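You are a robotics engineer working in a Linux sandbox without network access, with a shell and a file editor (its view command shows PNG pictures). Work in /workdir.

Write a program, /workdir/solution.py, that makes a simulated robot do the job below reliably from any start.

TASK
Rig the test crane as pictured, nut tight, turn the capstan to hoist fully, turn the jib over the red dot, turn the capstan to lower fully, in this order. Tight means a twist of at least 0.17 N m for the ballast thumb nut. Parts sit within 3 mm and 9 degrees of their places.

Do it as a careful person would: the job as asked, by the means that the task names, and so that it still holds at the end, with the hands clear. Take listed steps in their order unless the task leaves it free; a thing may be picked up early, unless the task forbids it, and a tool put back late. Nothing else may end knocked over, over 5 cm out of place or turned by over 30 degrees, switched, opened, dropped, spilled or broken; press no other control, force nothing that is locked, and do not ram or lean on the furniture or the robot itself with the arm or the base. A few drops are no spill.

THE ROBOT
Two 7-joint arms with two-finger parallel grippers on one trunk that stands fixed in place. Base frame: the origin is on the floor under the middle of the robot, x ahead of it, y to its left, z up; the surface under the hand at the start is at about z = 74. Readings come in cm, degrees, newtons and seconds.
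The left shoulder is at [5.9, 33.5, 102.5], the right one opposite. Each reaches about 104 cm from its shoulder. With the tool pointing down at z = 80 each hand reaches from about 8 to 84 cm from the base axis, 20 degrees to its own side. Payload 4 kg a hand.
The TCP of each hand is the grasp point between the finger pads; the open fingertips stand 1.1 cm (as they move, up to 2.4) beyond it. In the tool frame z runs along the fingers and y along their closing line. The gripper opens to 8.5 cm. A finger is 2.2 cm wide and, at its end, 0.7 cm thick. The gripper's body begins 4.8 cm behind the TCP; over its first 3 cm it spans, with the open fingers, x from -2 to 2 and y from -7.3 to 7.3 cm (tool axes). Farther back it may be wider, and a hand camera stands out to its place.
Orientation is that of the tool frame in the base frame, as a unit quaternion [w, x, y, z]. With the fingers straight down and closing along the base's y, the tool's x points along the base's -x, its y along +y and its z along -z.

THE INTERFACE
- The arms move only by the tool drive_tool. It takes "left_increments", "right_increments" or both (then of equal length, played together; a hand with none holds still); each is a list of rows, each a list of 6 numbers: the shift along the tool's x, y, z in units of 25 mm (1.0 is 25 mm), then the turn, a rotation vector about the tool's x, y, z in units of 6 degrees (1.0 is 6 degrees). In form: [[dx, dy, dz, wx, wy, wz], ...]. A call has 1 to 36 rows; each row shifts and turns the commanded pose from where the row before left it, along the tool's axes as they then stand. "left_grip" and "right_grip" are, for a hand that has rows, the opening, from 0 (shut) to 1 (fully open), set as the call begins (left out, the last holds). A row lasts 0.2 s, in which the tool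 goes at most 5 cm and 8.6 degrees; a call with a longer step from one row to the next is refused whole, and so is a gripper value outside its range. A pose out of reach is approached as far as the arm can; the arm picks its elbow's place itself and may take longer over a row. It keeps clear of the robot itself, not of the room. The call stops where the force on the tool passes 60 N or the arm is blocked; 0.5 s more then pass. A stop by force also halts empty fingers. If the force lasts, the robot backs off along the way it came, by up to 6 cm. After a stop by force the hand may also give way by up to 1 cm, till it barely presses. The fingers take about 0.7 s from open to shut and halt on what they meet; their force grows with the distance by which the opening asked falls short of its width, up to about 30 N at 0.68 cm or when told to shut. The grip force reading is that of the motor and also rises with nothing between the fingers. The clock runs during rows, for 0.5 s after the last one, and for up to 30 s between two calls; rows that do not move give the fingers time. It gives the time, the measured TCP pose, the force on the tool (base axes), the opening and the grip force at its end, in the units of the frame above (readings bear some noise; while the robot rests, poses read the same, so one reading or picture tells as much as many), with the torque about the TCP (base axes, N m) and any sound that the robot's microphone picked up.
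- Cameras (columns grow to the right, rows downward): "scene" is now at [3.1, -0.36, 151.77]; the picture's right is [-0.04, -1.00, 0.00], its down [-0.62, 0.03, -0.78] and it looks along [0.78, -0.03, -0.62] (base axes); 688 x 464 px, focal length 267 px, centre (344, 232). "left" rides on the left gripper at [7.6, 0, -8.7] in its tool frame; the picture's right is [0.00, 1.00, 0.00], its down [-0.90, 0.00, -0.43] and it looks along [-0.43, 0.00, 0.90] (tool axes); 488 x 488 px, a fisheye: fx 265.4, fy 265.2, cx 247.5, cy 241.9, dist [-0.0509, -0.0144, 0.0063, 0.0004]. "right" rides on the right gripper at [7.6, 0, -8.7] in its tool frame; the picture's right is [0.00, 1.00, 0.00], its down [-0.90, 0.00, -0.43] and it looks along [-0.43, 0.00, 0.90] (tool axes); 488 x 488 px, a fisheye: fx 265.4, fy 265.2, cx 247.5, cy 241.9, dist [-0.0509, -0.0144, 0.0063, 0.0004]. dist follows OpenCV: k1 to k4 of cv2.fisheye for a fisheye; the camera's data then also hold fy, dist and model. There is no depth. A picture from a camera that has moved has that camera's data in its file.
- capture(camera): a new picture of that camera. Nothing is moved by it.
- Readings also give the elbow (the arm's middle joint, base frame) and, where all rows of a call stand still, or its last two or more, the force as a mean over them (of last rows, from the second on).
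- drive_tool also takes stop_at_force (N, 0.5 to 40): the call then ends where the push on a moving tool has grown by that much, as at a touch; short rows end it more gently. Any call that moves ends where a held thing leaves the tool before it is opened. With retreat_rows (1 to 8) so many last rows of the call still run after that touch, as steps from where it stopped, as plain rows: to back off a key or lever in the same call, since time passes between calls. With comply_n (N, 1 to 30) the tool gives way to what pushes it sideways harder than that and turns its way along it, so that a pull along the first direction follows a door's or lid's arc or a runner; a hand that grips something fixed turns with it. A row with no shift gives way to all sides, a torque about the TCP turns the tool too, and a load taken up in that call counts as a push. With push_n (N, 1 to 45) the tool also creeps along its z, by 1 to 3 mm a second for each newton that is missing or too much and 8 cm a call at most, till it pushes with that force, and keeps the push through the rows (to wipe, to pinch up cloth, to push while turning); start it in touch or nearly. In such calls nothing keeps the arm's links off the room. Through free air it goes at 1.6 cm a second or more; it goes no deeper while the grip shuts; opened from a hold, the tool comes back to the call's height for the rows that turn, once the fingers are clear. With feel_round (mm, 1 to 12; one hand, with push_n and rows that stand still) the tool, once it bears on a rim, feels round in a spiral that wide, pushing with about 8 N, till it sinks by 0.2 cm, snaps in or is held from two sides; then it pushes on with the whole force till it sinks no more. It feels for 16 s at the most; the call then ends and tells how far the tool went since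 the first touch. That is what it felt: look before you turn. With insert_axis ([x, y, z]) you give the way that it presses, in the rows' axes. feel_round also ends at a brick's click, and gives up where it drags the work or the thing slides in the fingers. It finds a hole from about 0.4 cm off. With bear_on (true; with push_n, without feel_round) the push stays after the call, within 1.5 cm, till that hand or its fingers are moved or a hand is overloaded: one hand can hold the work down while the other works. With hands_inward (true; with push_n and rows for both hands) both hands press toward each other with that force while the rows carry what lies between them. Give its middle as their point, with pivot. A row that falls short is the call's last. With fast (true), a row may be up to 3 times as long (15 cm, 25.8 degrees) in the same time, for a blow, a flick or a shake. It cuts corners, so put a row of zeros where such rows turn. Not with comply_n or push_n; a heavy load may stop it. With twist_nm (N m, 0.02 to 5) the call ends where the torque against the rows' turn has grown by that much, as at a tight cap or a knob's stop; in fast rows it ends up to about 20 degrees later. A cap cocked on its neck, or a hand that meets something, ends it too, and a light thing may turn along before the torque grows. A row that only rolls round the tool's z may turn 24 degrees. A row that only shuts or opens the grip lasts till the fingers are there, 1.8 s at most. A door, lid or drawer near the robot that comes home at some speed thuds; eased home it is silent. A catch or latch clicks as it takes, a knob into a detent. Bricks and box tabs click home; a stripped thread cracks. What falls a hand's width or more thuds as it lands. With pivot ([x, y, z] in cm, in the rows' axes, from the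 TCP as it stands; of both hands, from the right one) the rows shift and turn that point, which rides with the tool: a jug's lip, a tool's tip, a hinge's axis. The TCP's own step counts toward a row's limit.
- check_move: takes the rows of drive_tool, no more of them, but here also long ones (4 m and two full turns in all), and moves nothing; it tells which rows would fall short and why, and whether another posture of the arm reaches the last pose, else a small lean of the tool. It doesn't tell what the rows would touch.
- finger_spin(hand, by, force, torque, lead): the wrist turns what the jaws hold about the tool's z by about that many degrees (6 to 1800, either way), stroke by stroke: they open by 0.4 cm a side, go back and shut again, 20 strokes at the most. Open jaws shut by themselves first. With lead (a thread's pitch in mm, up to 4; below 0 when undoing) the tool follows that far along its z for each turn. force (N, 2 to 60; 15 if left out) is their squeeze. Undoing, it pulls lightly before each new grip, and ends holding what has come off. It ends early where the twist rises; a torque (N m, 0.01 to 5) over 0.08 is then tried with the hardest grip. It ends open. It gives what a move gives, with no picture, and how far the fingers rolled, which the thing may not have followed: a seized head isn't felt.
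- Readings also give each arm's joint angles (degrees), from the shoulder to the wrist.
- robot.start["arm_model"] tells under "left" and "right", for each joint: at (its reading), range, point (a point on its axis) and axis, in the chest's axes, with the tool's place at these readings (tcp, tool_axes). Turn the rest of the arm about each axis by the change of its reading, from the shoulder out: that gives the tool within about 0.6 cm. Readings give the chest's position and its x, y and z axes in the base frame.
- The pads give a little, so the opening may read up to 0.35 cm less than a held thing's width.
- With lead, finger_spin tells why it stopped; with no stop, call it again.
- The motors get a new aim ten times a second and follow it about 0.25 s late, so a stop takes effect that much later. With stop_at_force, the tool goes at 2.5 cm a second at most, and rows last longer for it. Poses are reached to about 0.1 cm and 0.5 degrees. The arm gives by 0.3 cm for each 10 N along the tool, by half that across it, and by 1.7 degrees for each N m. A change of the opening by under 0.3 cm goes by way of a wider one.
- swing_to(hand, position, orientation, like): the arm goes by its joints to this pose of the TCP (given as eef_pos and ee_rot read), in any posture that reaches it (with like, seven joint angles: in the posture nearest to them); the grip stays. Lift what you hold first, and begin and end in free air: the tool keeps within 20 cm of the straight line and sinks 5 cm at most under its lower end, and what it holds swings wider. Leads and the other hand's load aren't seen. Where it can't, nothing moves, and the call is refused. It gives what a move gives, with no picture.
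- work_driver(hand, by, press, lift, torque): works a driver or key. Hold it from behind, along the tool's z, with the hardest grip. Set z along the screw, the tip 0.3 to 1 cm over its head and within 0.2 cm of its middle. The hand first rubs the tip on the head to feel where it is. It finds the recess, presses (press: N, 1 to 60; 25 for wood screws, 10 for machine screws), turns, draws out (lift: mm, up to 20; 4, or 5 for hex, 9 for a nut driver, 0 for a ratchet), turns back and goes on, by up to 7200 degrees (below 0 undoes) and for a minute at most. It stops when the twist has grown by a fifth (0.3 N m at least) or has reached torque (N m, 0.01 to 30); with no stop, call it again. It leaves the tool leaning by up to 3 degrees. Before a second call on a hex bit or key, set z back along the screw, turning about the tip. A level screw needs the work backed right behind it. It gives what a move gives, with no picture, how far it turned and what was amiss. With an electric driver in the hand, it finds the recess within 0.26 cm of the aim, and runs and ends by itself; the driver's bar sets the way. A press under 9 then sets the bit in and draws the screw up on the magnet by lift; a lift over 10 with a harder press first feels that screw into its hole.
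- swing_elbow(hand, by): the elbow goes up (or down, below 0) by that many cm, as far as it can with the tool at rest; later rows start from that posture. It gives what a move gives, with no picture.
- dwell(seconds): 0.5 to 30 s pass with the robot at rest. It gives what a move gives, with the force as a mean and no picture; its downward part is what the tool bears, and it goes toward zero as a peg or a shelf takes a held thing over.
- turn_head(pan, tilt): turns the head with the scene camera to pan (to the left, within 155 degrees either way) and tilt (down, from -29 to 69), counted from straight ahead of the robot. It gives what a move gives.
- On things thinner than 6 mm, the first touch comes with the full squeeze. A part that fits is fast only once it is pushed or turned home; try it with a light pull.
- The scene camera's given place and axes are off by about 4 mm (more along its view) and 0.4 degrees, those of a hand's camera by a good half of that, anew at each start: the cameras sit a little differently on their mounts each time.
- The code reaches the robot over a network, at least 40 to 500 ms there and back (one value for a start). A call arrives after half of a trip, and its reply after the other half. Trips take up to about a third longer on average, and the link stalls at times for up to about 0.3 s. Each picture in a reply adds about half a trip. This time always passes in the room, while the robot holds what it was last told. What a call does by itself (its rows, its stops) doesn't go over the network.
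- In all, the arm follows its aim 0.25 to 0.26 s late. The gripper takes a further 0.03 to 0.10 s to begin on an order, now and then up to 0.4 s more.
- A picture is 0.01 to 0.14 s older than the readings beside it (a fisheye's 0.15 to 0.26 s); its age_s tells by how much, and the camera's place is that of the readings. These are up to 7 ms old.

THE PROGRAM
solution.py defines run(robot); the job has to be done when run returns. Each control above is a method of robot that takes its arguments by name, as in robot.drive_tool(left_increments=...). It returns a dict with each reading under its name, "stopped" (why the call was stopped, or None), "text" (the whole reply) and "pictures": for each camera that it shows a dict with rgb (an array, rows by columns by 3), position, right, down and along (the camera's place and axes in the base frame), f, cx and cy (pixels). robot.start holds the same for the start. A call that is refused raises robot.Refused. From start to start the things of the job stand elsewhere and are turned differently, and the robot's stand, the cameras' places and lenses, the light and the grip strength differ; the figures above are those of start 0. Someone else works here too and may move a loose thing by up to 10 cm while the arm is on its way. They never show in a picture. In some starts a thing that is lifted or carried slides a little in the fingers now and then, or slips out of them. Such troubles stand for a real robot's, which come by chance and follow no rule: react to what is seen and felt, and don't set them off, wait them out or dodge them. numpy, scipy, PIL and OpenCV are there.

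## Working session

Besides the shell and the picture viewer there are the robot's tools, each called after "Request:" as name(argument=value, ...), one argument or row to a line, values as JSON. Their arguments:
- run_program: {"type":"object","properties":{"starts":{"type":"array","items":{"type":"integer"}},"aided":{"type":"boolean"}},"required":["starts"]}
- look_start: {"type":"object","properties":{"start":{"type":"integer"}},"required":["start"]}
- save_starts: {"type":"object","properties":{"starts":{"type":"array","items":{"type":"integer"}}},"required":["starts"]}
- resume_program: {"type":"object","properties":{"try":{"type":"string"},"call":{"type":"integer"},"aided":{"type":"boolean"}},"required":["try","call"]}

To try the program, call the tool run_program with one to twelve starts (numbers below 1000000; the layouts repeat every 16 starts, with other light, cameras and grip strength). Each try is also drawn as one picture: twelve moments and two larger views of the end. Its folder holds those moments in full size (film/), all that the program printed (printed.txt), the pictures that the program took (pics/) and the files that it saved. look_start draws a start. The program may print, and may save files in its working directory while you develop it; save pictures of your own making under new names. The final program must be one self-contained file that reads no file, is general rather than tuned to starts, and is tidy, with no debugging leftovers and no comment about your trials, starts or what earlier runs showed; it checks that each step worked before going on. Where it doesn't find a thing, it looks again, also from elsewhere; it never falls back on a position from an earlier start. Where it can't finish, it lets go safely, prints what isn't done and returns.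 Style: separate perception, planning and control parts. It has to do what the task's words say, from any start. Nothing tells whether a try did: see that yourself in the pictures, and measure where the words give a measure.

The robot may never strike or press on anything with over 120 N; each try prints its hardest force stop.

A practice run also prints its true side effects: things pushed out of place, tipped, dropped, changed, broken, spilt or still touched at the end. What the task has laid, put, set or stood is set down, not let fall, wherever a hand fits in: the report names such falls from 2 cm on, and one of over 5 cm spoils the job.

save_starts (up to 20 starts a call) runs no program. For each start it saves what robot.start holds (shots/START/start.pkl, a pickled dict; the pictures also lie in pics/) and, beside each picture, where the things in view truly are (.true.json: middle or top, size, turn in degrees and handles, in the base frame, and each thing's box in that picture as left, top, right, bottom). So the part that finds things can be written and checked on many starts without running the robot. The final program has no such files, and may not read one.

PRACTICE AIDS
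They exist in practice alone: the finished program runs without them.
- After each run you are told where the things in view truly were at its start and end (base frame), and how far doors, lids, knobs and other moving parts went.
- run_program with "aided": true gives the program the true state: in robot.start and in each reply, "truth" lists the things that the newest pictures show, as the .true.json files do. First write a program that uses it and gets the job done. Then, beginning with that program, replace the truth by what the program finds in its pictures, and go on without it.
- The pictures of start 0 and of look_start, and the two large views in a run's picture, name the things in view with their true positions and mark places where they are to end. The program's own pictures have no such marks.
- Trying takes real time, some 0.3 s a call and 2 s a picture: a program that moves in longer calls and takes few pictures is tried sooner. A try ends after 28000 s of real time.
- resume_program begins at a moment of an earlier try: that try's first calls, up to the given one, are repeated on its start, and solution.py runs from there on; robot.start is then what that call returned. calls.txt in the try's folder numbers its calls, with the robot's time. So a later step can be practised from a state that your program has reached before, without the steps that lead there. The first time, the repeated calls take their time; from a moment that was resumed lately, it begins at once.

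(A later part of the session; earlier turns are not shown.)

```bash
cd /workdir && ls && wc -l src/*.py && cat build.sh && cat src/e_plan.py
```

```text
build.sh
clean.py
dev
pics
runs
shots
solution.py
src
start0
tab.py
    94 src/a_geometry.py
   325 src/b_shapes.py
   319 src/c_vision.py
   289 src/d_world.py
   419 src/e_plan.py
   306 src/f_control.py
   518 src/g_job.py
  2270 total
#!/bin/sh
cd /workdir
cat src/[a-g]_*.py > clean.py
if [ "$1" = dev ]; then cat clean.py dev/hooks.py > solution.py; else cp clean.py solution.py; fi
python dev/undef.py clean.py | grep -v "unused local"


# =============================================================================
# Planning: where the hands go, and by which way. A station is a pose of the tool as six numbers: the
# TCP's place, the tool's lean from plumb (a level rotation vector) and its yaw, which doesn't wrap.
# =============================================================================

DOWNWARD = np.diag([1.0, -1.0, -1.0])
CLEARANCE = 1.5
LOWEST_TRAVEL, HIGHEST_TRAVEL = TABLE + 5, TABLE + 38
MOST_LEAN = 66


@dataclass(frozen=True)
class Grip:
    """The point of a part that goes between the pads, its widths there along x and y, and how far the
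    fingertips reach past that point."""
    centre: tuple
    widths: tuple
    depth: float


GRIPS = {
    SLAB: Grip((0, 0, 0.6), (3.0, 5.8), 0.4),
    NUT: Grip((0, 0, 1.02), (2.38, 2.38), 0.57),
    HOOD: Grip((0, 0, 1.22), (5.0, 2.5), 0.52),
    STACK: Grip((0, 0, 1.5), (1.28, 1.28), 0.5),
    CAB: Grip((0.06, 0, 2.0), (3.84, 2.66), 0.5),
    KNOB: Grip((0, 0, 0.9), (2.98, 2.98), 0.6),
}


@dataclass(frozen=True)
class Fitting:
    """A step of the rigging: the part, its home and the tool's yaw in the crane's frame, and how far
    above its home the part meets its peg."""
    shape: Shape
    home: tuple
    yaw: float
    lead_in: float

    @property
    def part(self):
        return Thing(self.shape, pose(self.home))


FITTINGS = (
    Fitting(SLAB, (STUD[0], 0, 0.0), 90, 4.38),
    Fitting(SLAB, (STUD[0], 0, 1.2), 90, 3.18),
    Fitting(SLAB, (STUD[0], 0, 2.4), 90, 1.98),
    Fitting(NUT, (STUD[0], 0, 3.6), 180, 0.78),
    Fitting(HOOD, (2.0, 3.8, 0), 90, 0.74),
    Fitting(STACK, (3.25, 3.8, 2.45), 90, 0.75),
    Fitting(CAB, (2.7, -3.7, 0), -90, 0.72),
    Fitting(KNOB, (CAPSTAN[0], 0, 3.28), 180, 0.84),
)


def tool_at(station):
    return pose(station[:3], turn([*station[3:5], 0]) @ turn(Z * station[5]) @ DOWNWARD)


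def station_of(tool, near):
    """The station of a tool's pose, with its yaw nearest to the one given."""
    lean = swing_onto(-Z, tool[:3, 2])
    return np.r_[tool[:3, 3], lean[:2], near + wrap(heading(turn(-lean) @ tool[:3, 0]) - near)]


def lean_of(station):
    return float(np.hypot(*station[3:5]))


def offset(station, shift=(0, 0, 0), yaw=0.0):
    return station + np.r_[shift, 0, 0, yaw]


def backed(station, distance):
    return offset(station, -distance * tool_at(station)[:3, 2])


def swung(station, axis_point, angle):
    """The station carried round an upright axis."""
    rotation = turn(Z * angle)
    return np.r_[axis_point + rotation @ (station[:3] - axis_point), rotation[:2, :2] @ station[3:5],
                 station[5] + angle]


def between(start, goal, step, swing):
    """Evenly spaced stations after the start, up to the goal."""
    change = goal - start
    angle = np.hypot(lean_of(change), change[5]) * (1 + max(lean_of(start), lean_of(goal)) / 250)
    count = int(np.ceil(max(np.linalg.norm(change[:3]) / step, angle / swing, 1)))
    return [start + change * (i + 1) / count for i in range(count)]


def grip_frame(shape, yaw, pitch=0):
    """The tool's pose in the frame of a part that it holds, and the width between the pads."""
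    grip = GRIPS[shape]
    width = grip.widths[int(abs(wrap(yaw, 180)) < 45)]
    rotation = turn(Z * yaw) @ DOWNWARD @ turn(Y * pitch)
    return pose(grip.centre + (grip.depth - fingertip(width)) * rotation[:, 2], rotation), width


def end_grip_frame(shape, yaw, way_round):
    """The same for a hold from end to end, which only serves to carry a part that lies on its side."""
    width = shape.bounds.high[2] - shape.bounds.low[2]
    rotation = turn(Z * yaw) @ turn(X * 90 * way_round)
    return pose(shape.middle + (GRIPS[shape].depth - fingertip(width)) * rotation[:, 2], rotation), width


def hand(*widths, held=None):
    """What moves with the tool, posed in its frame."""
    shapes = [*(gripper(round(float(width), 1)) for width in widths), WRIST]
    return [Thing(shape, np.eye(4)) for shape in shapes] + ([held] if held else [])


def wrist_of(tool):
    return tool[:3, 3] - WRIST_BACK * tool[:3, 2]


class Limb:
    """What an arm can reach, judged from its lengths with the elbow up."""

    def __init__(self, shoulder):
        self.shoulder = shoulder

    def forearm(self, tool):
        """The forearm's direction, and the distance from shoulder to wrist."""
        reach = wrist_of(tool) - self.shoulder
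        span, along = np.linalg.norm(reach), unit(reach)
        elbow_side = Z + 0.25 * np.sign(self.shoulder[1]) * Y
        cosine = np.clip((span ** 2 + FOREARM ** 2 - UPPER_ARM ** 2) / (2 * span * FOREARM), -1, 1)
        return cosine * along - np.sqrt(1 - cosine ** 2) * unit(elbow_side - along * (along @ elbow_side)), span

    def sweep(self, tool):
        """Points along the forearm, wherever the elbow may have drifted to."""
        wrist, forearm = wrist_of(tool), self.forearm(tool)[0]
        outward = np.sign(self.shoulder[1]) * unit(self.shoulder - wrist)
        fan = np.array([turn(outward * swivel) @ forearm for swivel in range(-50, 71, 15)])
        return np.concatenate([wrist - along * fan for along in steps(2, FOREARM + 2, 4)])

    def easy_yaw(self, tool):
        """The yaw at which the last joint is in the middle of its range."""
        return heading(turn(swing_onto(tool[:3, 2], -Z)) @ self.forearm(tool)[0])

    def station(self, tool):
        return station_of(tool, self.easy_yaw(tool))

    def strain(self, station):
        """How awkward a station is for the arm; inf if it is out of reach."""
        tool = tool_at(station)
        forearm, span = self.forearm(tool)
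        bend, roll = angle_between(forearm, tool[:3, 2]), abs(station[5] - self.easy_yaw(tool))
        if not 27 < span < 71.5 or bend > 112 or roll > 166:
            return np.inf
        return float(ramp(span, 66, 71.5) + ramp(span, 34, 27) + 2 * ramp(bend, 35, 10) + ramp(bend, 100, 112)
                     + ramp(roll, 135, 166))


class Room:
    """The space in which one arm moves: all that it must not touch."""

    def __init__(self, world, limb, other_hand, without=None):
        self.world, self.limb = world, limb
        self.things = [thing for thing in world.fixtures() + world.loose + other_hand if thing is not without]
        cloud = np.concatenate([apply(thing.pose, thing.shape.cloud) for thing in self.things + world.details()])
        self.cloud = cloud[np.argsort(cloud[:, 2])]
        self.tall = cKDTree(cloud[cloud[:, 2] > TABLE + 12])

    def headroom(self, station, load):
        """How far the lowest point of what moves with the tool is above the surface under it."""
        tool = tool_at(station)
        corners = np.concatenate([apply(tool @ thing.pose, thing.shape.corners) for thing in load])
        return float((corners[:, 2] - self.world.ground(corners)).min())

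    def is_free(self, station, load, margin, floor=TABLE):
        tool = tool_at(station)
        if wrist_of(tool)[2] < TABLE + 33 and self.tall.query(self.limb.sweep(tool))[0].min() < FOREARM_RADIUS + margin:
            return False
        for thing in load:
            frame = tool @ thing.pose
            lowest = apply(frame, thing.shape.corners)[:, 2].min()
            local = apply(inverse(frame), self.cloud[np.searchsorted(self.cloud[:, 2], lowest - 1.8 * margin):])
            local = local[thing.shape.bounds.contains(local, margin)]
            if lowest < floor or len(local) and any(part.contains(local, margin).any() for part in thing.shape.solids):
                return False
        return True

    def is_open(self, start, goal, load, margin, floor=TABLE):
        stations = between(start, goal, max(1.0, margin), 6)
        return all(self.is_free(station, load, margin, floor) for station in [goal, start, *stations[:-1]])

    def route(self, start, goal, load, bare):
        """The lowest way up from the start, across with the load, and down to the goal, where only the
        bare hand has to keep clear; None if there is none."""
        for height in np.arange(min(start[2], goal[2]), HIGHEST_TRAVEL, 1.5):
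            across = [offset(end, Z * max(0, height - end[2])) for end in (start, goal)]
            if self.is_open(*across, load, CLEARANCE + self.world.doubt, LOWEST_TRAVEL):
                return [*across, goal] if self.is_open(across[1], goal, bare, 0.1) else None
        return None

    def routes(self, start, goal, load, bare):
        """The straight route, and then some by way of a point that the arm reaches with ease."""
        yield self.route(start, goal, load, bare)
        shoulder = self.limb.shoulder
        for aside, end in itertools.product((0, 25, -25), (start, goal)):
            place = shoulder + 45 * turn(Z * (heading(end[:3] - shoulder) + aside))[:, 0]
            first = self.route(start, np.r_[place[:2], end[2], 0, 0, end[5]], load, [])
            second = first and self.route(first[1], goal, load, bare)
            yield second and first[:2] + second

    def shows(self, eye, target):
        sight = (target - eye)[None]
        return all(thing.blocks(eye, sight)[0] > 0.88 for thing in self.things)


def viewpoints(room, start, load, target, distance, slant, eyes=(), yaw=None):
    """Stations from which the hand's camera sees a target beside the fingers, best first. They keep away
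    from the eyes that have looked already; a yaw, if given, is kept to as far as may be."""
    outward = heading(target - room.limb.shoulder)
    tilt_axis = turn(Z * outward) @ -Y
    found = []
    for lean, roll, side in itertools.product((0, 15, 30, 45, 60), range(-150, 151, 30), (-1, 1)):
        across = np.sin(np.radians(slant))
        sight = np.array([-0.64 * across, 0.77 * side * across, np.cos(np.radians(slant))])
        station = np.r_[0, 0, 0, lean * tilt_axis[:2], outward + roll]
        rotation = tool_at(station)[:3, :3]
        eye = target - distance * rotation @ sight
        station[:3] = eye - rotation @ NOMINAL_MOUNT[:3, 3]
        if all(np.linalg.norm(eye - old) > 0.5 * distance for old in eyes):
            effort = np.linalg.norm(station[:3] - start[:3]) / 50 + abs(station[5] - start[5]) / 150
            cost = (room.limb.strain(station) + lean / 30 + 2 * ramp(angle_between(eye - target, Z), slant, 0)
                    + (effort if yaw is None else abs(station[5] - yaw) / 20))
            found.append((cost, station, eye))
    for cost, station, eye in sorted(found, key=lambda entry: entry[0]):
        if (np.isfinite(cost) and room.shows(eye, target)
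                and room.is_free(station, load, CLEARANCE + room.world.doubt, LOWEST_TRAVEL)):
            yield station


@dataclass
class Grasp:
    """A hold on a lying part: the station, the part in the tool's frame, its width between the pads and
    the opening with which the fingers come down."""
    station: np.ndarray
    held: Thing
    width: float
    opening: float
    cost: float


def squared(part):
    """The same part; if it is round, with its x level."""
    if part.shape.period or not 3 < part.tilt < 177:
        return part
    axis = part.pose[:3, 2]
    level = unit(np.cross(Z, axis))
    return Thing(part.shape, pose(part.pose[:3, 3], np.array([level, np.cross(axis, level), axis]).T))


def grasps(options, room, wider=0.0):
    """Those holds that touch nothing else, best first. An option is a part as the fingers will hold it, the
    tool's pose in its frame and the width between the pads."""
    found = []
    for part, frame, width in options:
        tool = part.pose @ frame
        if angle_between(tool[:3, 2], -Z) > MOST_LEAN or abs(tool[2, 1]) > 0.45:
            continue
        station = room.limb.station(tool)
        cost = room.limb.strain(station) + (lean_of(station) / 45) ** 2 + 2 * abs(frame[2, 1])
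        overlap = -GRIPS[part.shape].depth * tool[2, 2] + PAD_HALF_WIDTH * abs(tool[2, 0])
        for spare, tightness in ((2.2, 0), (1.4, 0.4), (0.8, 1.2)) if np.isfinite(cost) else ():
            opening = min(FULL_OPENING, width + spare + wider)
            lift = max(0, 0.15 - room.headroom(station, hand(opening, width)))
            lifted = offset(station, Z * lift)
            if (lift < overlap and room.is_free(lifted, hand(width), 0.1)
                    and room.is_open(backed(lifted, 4), lifted, hand(opening), 0.1)):
                held = Thing(part.shape, inverse(tool_at(lifted)) @ part.pose)
                found.append(Grasp(lifted, held, width, opening, cost + tightness + 2 * lift))
                break
    return sorted(found, key=lambda grasp: grasp.cost)


def fitting_options(part, fitting):
    """The holds from which an upright part can be fitted: one for each way round in which it is the same."""
    plumb = part.moved(np.r_[0, 0, 0, swing_onto(part.pose[:3, 2], Z)])
    return [(Thing(part.shape, plumb.pose @ pose(rotation=turn(Z * yaw))), *grip_frame(part.shape, fitting.yaw))
            for yaw in range(0, 360, part.shape.period or 30)]


def side_options(part, spacing, pitches):
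    """Holds across a part, with yaws that far apart and with these pitches."""
    return [(part, *grip_frame(part.shape, yaw, pitch)) for yaw in range(0, 360, spacing) for pitch in pitches]


def relay_options(part):
    """Every hold by which a part can be moved. The hood, with its peg, has no two flat ends."""
    part = squared(part)
    ends = itertools.product(range(0, 360, 15), (-1, 1)) if part.shape is not HOOD else ()
    return [*side_options(part, 90 if part.shape.period else 30, range(-180, 180, 10)),
            *((part, *end_grip_frame(part.shape, yaw, way_round)) for yaw, way_round in ends)]


def cramped_options(options, skews):
    """Holds for tight places: off the part's middle, and askew by these rolls and yaws, which the closing
    fingers take out by turning the part."""
    for (part, frame, width), side, (roll, yaw) in itertools.product(options, (-1, 0, 1), skews):
        tool = part.pose @ frame
        if tool[2, 2] < 0:
            along = unit(np.cross(Z, tool[:3, 1]))
            shift = side * (1.5 if part.shape.period else 0.6) * along
            around = pose(part.middle + shift)
            skew = nudged(around, np.r_[0, 0, 0, roll * along + yaw * Z]) @ inverse(around)
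            yield Thing(part.shape, skew @ part.pose), inverse(part.pose) @ shifted(tool, shift), width


def relay_holds(part, room):
    """Lists of holds by which a part can be moved: the plain ones, and then ever more cramped ones."""
    options = relay_options(part)
    yield grasps(options, room)
    yield grasps(cramped_options(options, [(0, 0)]), room)
    yield grasps(cramped_options(options, [(-8, 0), (8, 0)]), room)
    yield grasps(cramped_options(options, itertools.product((-8, 0, 8), (-15, 15))), room, 0.5)


def next_strain(part, fitting, limb):
    """How awkward it is for an arm to take a part for its fitting or, if it lies, to stand it up."""
    if 45 < part.tilt < 135:
        options = side_options(squared(part), 90, (-45, 45))
    elif part.shape.period:
        options = fitting_options(part, fitting)
    else:
        return 0.0
    tools = [twin.pose @ frame for twin, frame, _ in options]
    return min([5] + [limb.strain(limb.station(tool)) for tool in tools if tool[2, 2] < -0.5])


def stages(world, moved=None):
    """Free spots of the bare table in front of the site, which both hands reach. Those by the part that is
    to be moved come last."""
    spots = [apply(world.site.pose, (u, SITE.bounds.low[1] - gap, -DECK_HEIGHT))
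             for gap, u in ((9, -12), (9, -3), (9, -21), (15, -8), (15, -17), (9, 6))]
    spots = [spot for spot in spots if (world.ground(spot + grid(5, 2.5)) == TABLE).all()
             and all(level_distance(spot, part.middle) > 8 for part in world.loose if part is not moved)]
    return sorted(spots, key=lambda spot: bool(moved) and level_distance(spot, moved.middle) < 8)


def ways_up(held):
    """Lists of the directions in a held part that may point up once it is set down: for it to stand upright,
    to lie on its side, and to rest in any way at all."""
    shape, (_, closing, fingers) = held.shape, held.pose[:3, :3]
    side = unit(np.cross(Z, closing)) if abs(closing[2]) < 0.7 else fingers
    side = np.eye(3)[np.abs(side).argmax()] if shape.period else side
    if shape is SLAB:
        return [Z, -Z], [side, -side], [*shape.rests, *-shape.rests]
    return [Z], [side, -side], shape.rests


def placings(held, width, room, spots, ups, ease):
    """Ways to set a held part down on one of the spots with one of these directions up; best first. Each is
    its cost, the station and the part as it will lie. ease rates the part so placed for the next hold."""
    limb, found = room.limb, []
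    for up in (up for up in ups if angle_between(held.pose[:3, :3] @ up, -Z) <= MOST_LEAN):
        for (rank, spot), yaw in itertools.product(enumerate(spots[:3]), range(0, 360, 30)):
            part = Thing(held.shape, laid(held.shape, turn(Z * yaw) @ turn(swing_onto(up, Z)), spot + Z, spot, TABLE))
            station = limb.station(part.pose @ inverse(held.pose))
            cost = limb.strain(station) + (lean_of(station) / 45) ** 2 + 0.2 * rank
            if np.isfinite(cost):
                roll = abs(station[5] - limb.easy_yaw(tool_at(station)))
                found.append((cost + roll / 300 + ease(part), station, part))
    for cost, station, part in sorted(found, key=lambda entry: entry[0]):
        drop = max(0, 0.05 - room.headroom(station, hand(width)))
        if np.isfinite(cost) and drop < 0.45 and room.is_free(offset(station, Z), hand(width + 1.5), 0.5):
            yield cost + 3 * drop, offset(station, Z * drop), part


def ways_to_let_go(held, width, room, start):
    """Stations at which to set a held part down so that it rests, or else just as it is held."""
    spots = stages(room.world)
    for ups in ways_up(held):
        options = placings(held, width, room, spots, ups, lambda _: 0)
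        yield from (station for _, station, _ in itertools.islice(options, 8))
    for station in (np.r_[spot[:2], start[2:]] for spot in spots):
        yield offset(station, -Z * room.headroom(station, hand(width, held=held)))


def relays(part, room, spots, ease):
    """Pairs of a hold and a placing that bring a part to a spot, best first: upright if that can be done
    in one go, else on its side, else as it lies."""
    for holds in relay_holds(part, room):
        for choice in range(3):
            found = []
            for grasp in holds:
                placing = next(placings(grasp.held, grasp.width, room, spots, ways_up(grasp.held)[choice], ease), None)
                if placing:
                    found.append((grasp.cost + placing[0], grasp, placing[1]))
                if len(found) == 12:
                    break
            yield from (entry[1:] for entry in sorted(found, key=lambda entry: entry[0]))


def by_plumb(start, goal):
    """For two stations that lean, one over the goal at which the tool is plumb. On a way through it the
    wrist unbends just as it has bent, and isn't turned inside out."""
    if min(lean_of(start), lean_of(goal)) < 15:
        return []
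    return [np.r_[goal[:2], TABLE + 11, 0, 0, (start[5] + goal[5]) / 2]]


def hops():
    """Small level shifts, nearest first, with which a part feels for its peg."""
    return np.concatenate([radius * ring(count) for radius, count in ((0, 1), (0.1, 6), (0.2, 12))])


def search_cells(world):
    """Middles of the squares into which the table round the site and the board is cut for a search."""
    board = apply(inverse(world.site.pose), world.board.middle)
    return [apply(world.site.pose, (u, v, 1 - DECK_HEIGHT))
            for u in np.arange(11, board[0] - 28, -14) for v in np.arange(-22, 21, 14)]
```

```bash
cd /workdir && cat src/f_control.py
```

```text
# =============================================================================
# Control: the robot's moves, each checked against its readings.
# =============================================================================

GIVE = np.array([0.015, 0.015, 0.03])
USUAL_POSTURES = {"left": [-5, 20, -30, 83, 9, 80, 0], "right": [-5, 19, -40, 84, 12, 80, 0]}


class Setback(Exception):
    """A step went wrong in a way that another attempt may mend."""


class Failure(Exception):
    """A step can't be done."""


class Body:
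    """The robot and its latest readings. clicks counts the parts heard to snap home."""

    def __init__(self, robot):
        self.robot, self.readings, self.clicks = robot, robot.start, 0

    def call(self, control, **arguments):
        try:
            reply = getattr(self.robot, control)(**arguments)
        except self.robot.Refused as refusal:
            raise Setback(f"{control} was refused ({refusal})") from None
        self.readings = {**self.readings, **reply}
        self.clicks += any(line.startswith("heard") and ("snap" in line or "click" in line)
                           for line in reply["text"].splitlines())
        return reply

    def look(self, pan, tilt):
        self.call("turn_head", pan=pan, tilt=tilt)
        self.call("dwell", seconds=0.5)
        picture = self.call("capture", camera="scene")["pictures"]["scene"]
        axes = Rotation.from_matrix(np.transpose([picture["right"], picture["down"], picture["along"]]))
        return View(picture, pose(picture["position"], axes.as_matrix()), Mount(np.eye(4)))


class Arm:
    """One arm. held is the part in its fingers, posed in the tool's frame; yaw keeps count of whole turns."""

    def __init__(self, body, side):
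        self.body, self.side, self.mount = body, side, Mount(NOMINAL_MOUNT)
        self.held, self.held_width = None, 0.0
        model = body.readings["arm_model"][side]
        self.limb = Limb(np.add(body.readings["chest position"], model["point"][1]))
        self.roll_sense = -np.sign(np.dot(model["axis"][6], model["tool_axes"][2]))
        self.park = np.array([34, 42 * np.sign(self.limb.shoulder[1]), TABLE + 30, 0, 0, 0], float)
        self.yaw = self.wrist_yaw()

    def read(self, name):
        return np.array(self.body.readings[f"{self.side}_{name}"], float)

    @property
    def tool(self):
        return pose(self.read("eef_pos"), Rotation.from_quat(np.roll(self.read("ee_rot"), -1)).as_matrix())

    @property
    def station(self):
        return station_of(self.tool, self.yaw)

    @property
    def width(self):
        return float(self.read("gripper_width").clip(0, FULL_OPENING))

    @property
    def is_contorted(self):
        return np.abs(self.read("joint angles") - USUAL_POSTURES[self.side])[:6].max() > 95

    def wrist_yaw(self):
        """The tool's yaw, roughly, as the last joint tells it."""
        return self.limb.easy_yaw(self.tool) + self.roll_sense * self.read("joint angles")[6]

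    def path(self, waypoints, step=4.5, swing=8.0, pause=True):
        """Stations through the waypoints; with a pause at each, so that no corner is cut."""
        stations = [self.station]
        for waypoint in waypoints:
            if np.abs(waypoint - stations[-1]).max() > 0.01:
                stations += between(stations[-1], waypoint, step, swing) + [waypoint] * pause
        return stations[1:] or stations

    def rows(self, stations):
        changes = (inverse(a) @ b for a, b in itertools.pairwise([self.tool, *map(tool_at, stations)]))
        return [np.r_[change[:3, 3] / 2.5, rotvec_of(change) / 6].round(5).tolist() for change in changes]

    def can_follow(self, waypoints):
        rows = self.rows(self.path(waypoints, 20, 40, pause=False))
        try:
            return "every row is in reach" in self.body.call("check_move", **{f"{self.side}_increments": rows})["text"]
        except Setback:
            return False

    def drive(self, stations, opening=None, **options):
        """Go through the stations. True if a touch or twist that the options wait for ended the move."""
        rows = self.rows(stations)
        if opening is not None:
            options[f"{self.side}_grip"] = float(np.clip(opening / FULL_OPENING, 0, 1))
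        for first in range(0, len(rows), 36):
            halfway = (self.station[5] + stations[:first + 36][-1][5]) / 2
            stopped = self.body.call("drive_tool", **{f"{self.side}_increments": rows[first:first + 36]},
                                     **options)["stopped"]
            self.yaw = station_of(self.tool, halfway)[5]
            lost = "left the tool" in (stopped or "")
            if self.held and (lost or self.width < self.held_width - 0.7):
                name, self.held = self.held.shape.name, None
                raise Setback(f"the {name} slipped out of the {self.side} hand")
            if lost:
                return False
            if stopped and ("stop_at_force" in options or "twist_nm" in options):
                return True
            if stopped:
                raise Setback(f"the {self.side} arm was stopped ({stopped})")
        return False

    def is_at(self, station, distance, angle):
        error = difference(tool_at(station), self.tool)
        return np.linalg.norm(error[:3]) < distance and np.linalg.norm(error[3:]) < angle

    def travel(self, way, opening=None):
        """Follow a route. Its way down starts afresh from where the tool has really come to."""
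        for leg in (way[:-1], way[-1:]):
            if opening is not None or not self.is_at(leg[-1], 0.2, 1) or len(leg) > 1:
                self.drive(self.path(leg), opening)
            if not self.is_at(leg[-1], 2, 5):
                raise Setback(f"the {self.side} hand fell short of its aim")
            opening = None

    def settle(self, station, tolerance=0.05):
        """Go to a station close by, and trim the pose till it is exact across the tool."""
        self.drive(self.path([station]))
        for _ in range(3):
            error = station - self.station
            if np.hypot(*error[:2]) < tolerance and np.abs(error[3:]).max() < 0.6:
                break
            self.drive([self.station + 0.6 * error])

    def feel(self, station, force=4.0, step=0.2):
        """Go slowly toward a station. True if the tool touched something on the way."""
        return self.drive(self.path([station], step, 3, pause=False), stop_at_force=force)

    def ease(self):
        """Give way to what pushes the tool, till next to no force is left."""
        self.drive([offset(self.station, GIVE * self.read("contact_force"))])

    def press(self, force):
        self.drive([self.station] * 4, push_n=force)
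        self.ease()

    def resists_pull(self, lift):
        """Pull lightly at the held part. If it is loose it comes up by the lift."""
        return self.feel(offset(self.station, lift * Z), 3.0, 0.1)

    def set_fingers(self, opening):
        self.drive([self.station], opening)

    def grip(self, held, width):
        self.set_fingers(0)
        if abs(self.width - width) > 0.45:
            self.set_fingers(width + 1.5)
            raise Setback(f"the {self.side} hand didn't get a proper hold of the {held.shape.name}")
        self.held, self.held_width = held, self.width

    def release(self, spare):
        self.held = None
        self.set_fingers(self.width + spare)

    def withdraw(self, distance):
        self.drive(self.path([backed(self.station, distance)], 2.0))

    def spin(self, angle, pitch, torque):
        """Screw on what is between the jaws. True once it bears the torque."""
        reply = self.body.call("finger_spin", hand=self.side, by=angle, lead=pitch, torque=torque)
        self.yaw = self.wrist_yaw()
        return "torque asked for" in reply["text"]

    def look(self):
        picture = self.body.call("capture", camera=self.side)["pictures"][self.side]
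        return View(picture, self.tool, self.mount, self.width)

    def rise_clear(self):
        """From a pose high over the table: up, and back toward the trunk, before anything is known."""
        high = offset(self.station, Z * max(0, TABLE + 35 - self.station[2]))
        self.drive(self.path([high, np.r_[self.park[:2], high[2], self.park[3:]]]))

    def swing(self, station):
        """Go by the joints to a station, in the usual posture. False if there is no way."""
        orientation = np.roll(Rotation.from_matrix(tool_at(station)[:3, :3]).as_quat(), 1)
        try:
            self.body.call("swing_to", hand=self.side, position=station[:3].tolist(),
                           orientation=orientation.tolist(), like=USUAL_POSTURES[self.side])
        except Setback:
            return False
        self.yaw = self.wrist_yaw()
        return True

    def reset_posture(self):
        """At the parking pose, bring the arm into the usual posture. A longer swing leaves it more room."""
        outward = np.sign(self.park[1])
        for up, ahead, aside in itertools.product((0, 12, 24), (0, 10), (0, 12)):
            if self.swing(offset(self.park, (ahead, outward * aside, up))):
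                return


class Bench:
    """Both arms at the table: moves that keep clear of all that is known. One arm works at a time."""

    def __init__(self, robot):
        self.body = Body(robot)
        self.left, self.right = Arm(self.body, "left"), Arm(self.body, "right")
        self.world, self.working = None, None

    def room(self, arm, without=None):
        other = self.left if arm is self.right else self.right
        return Room(self.world, arm.limb, [Thing(thing.shape, other.tool) for thing in hand(other.width)], without)

    def use(self, arm):
        if self.working is not arm:
            self.park()
        self.working = arm

    def park(self):
        arm = self.working
        if arm:
            self.go(arm, arm.park)
            self.working = None
            arm.reset_posture()

    def way(self, arm, goal, opening=None, onward=()):
        """A free way to the goal that the arm can follow, as well as the waypoints after it; or None."""
        self.use(arm)
        opening = opening or arm.width
        load = hand(arm.width, opening, held=arm.held)
        ways = self.room(arm).routes(arm.station, goal, load, hand(opening))
        return next((way for way in ways if way and arm.can_follow([*way, *onward])), None)

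    def go(self, arm, goal, opening=None):
        way = self.way(arm, goal, opening)
        if not way:
            raise Setback(f"the {arm.side} hand has no free way to its aim")
        arm.travel(way, opening)

    def views(self, arm, target, count, distance, slant=26, yaw=None):
        """Up to so many pictures of a target, from different sides."""
        if arm is self.working and arm.is_contorted and not arm.held:
            self.park()
        self.use(arm)
        opening, views = None if arm.held else 1.0, []
        for _ in range(count):
            stations = viewpoints(self.room(arm), arm.station, hand(opening or arm.width, held=arm.held),
                                  target, distance, slant, [view.eye for view in views], yaw)
            way = next(filter(None, (self.way(arm, station, opening) for station in itertools.islice(stations, 8))),
                       None)
            if not way:
                break
            arm.travel(way, opening)
            views.append(arm.look())
        return views

    def set_down(self, arm, station):
        """Lower the held part at a station till the table bears it, and let go."""
        self.go(arm, offset(station, 2.5 * Z))
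        if not arm.feel(offset(station, -1.5 * Z), 3.0):
            raise Setback(f"the {arm.held.shape.name} didn't meet the table")
        self.world.loose.append(Thing(arm.held.shape, arm.tool @ arm.held.pose))
        arm.release(1.5)
        arm.withdraw(4.5)

    def empty_hand(self):
        """Lift the working hand clear. A part that is fast stays where it is; one that isn't is set down."""
        arm = self.working
        if not arm:
            return
        if arm.held and arm.feel(offset(arm.station, 1.2 * Z), 5.0):
            arm.release(0.8)
        if not arm.held:
            arm.withdraw(3)
            return
        for station in ways_to_let_go(arm.held, arm.width, self.room(arm), arm.station):
            if self.way(arm, offset(station, 2.5 * Z), onward=[station]):
                return self.set_down(arm, station)
        raise Setback(f"there is no place to set the {arm.held.shape.name} down")

    def persist(self, step, attempts):
        """Run a step, given the attempt's number, till it meets no setback."""
        for attempt in range(attempts):
            try:
                if attempt:
                    self.empty_hand()
                return step(attempt)
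            except Setback as setback:
                print(f"Setback: {setback}.")
                if attempt == attempts - 1:
                    raise

    def retire(self):
        """Let go of what is still held, and bring the hand clear of the work."""
        try:
            if self.working and self.working.held:
                self.persist(lambda attempt: attempt or self.empty_hand(), 3)
            self.persist(lambda _: self.park(), 3)
        except Setback:
            print("A hand could not be brought clear.")
```

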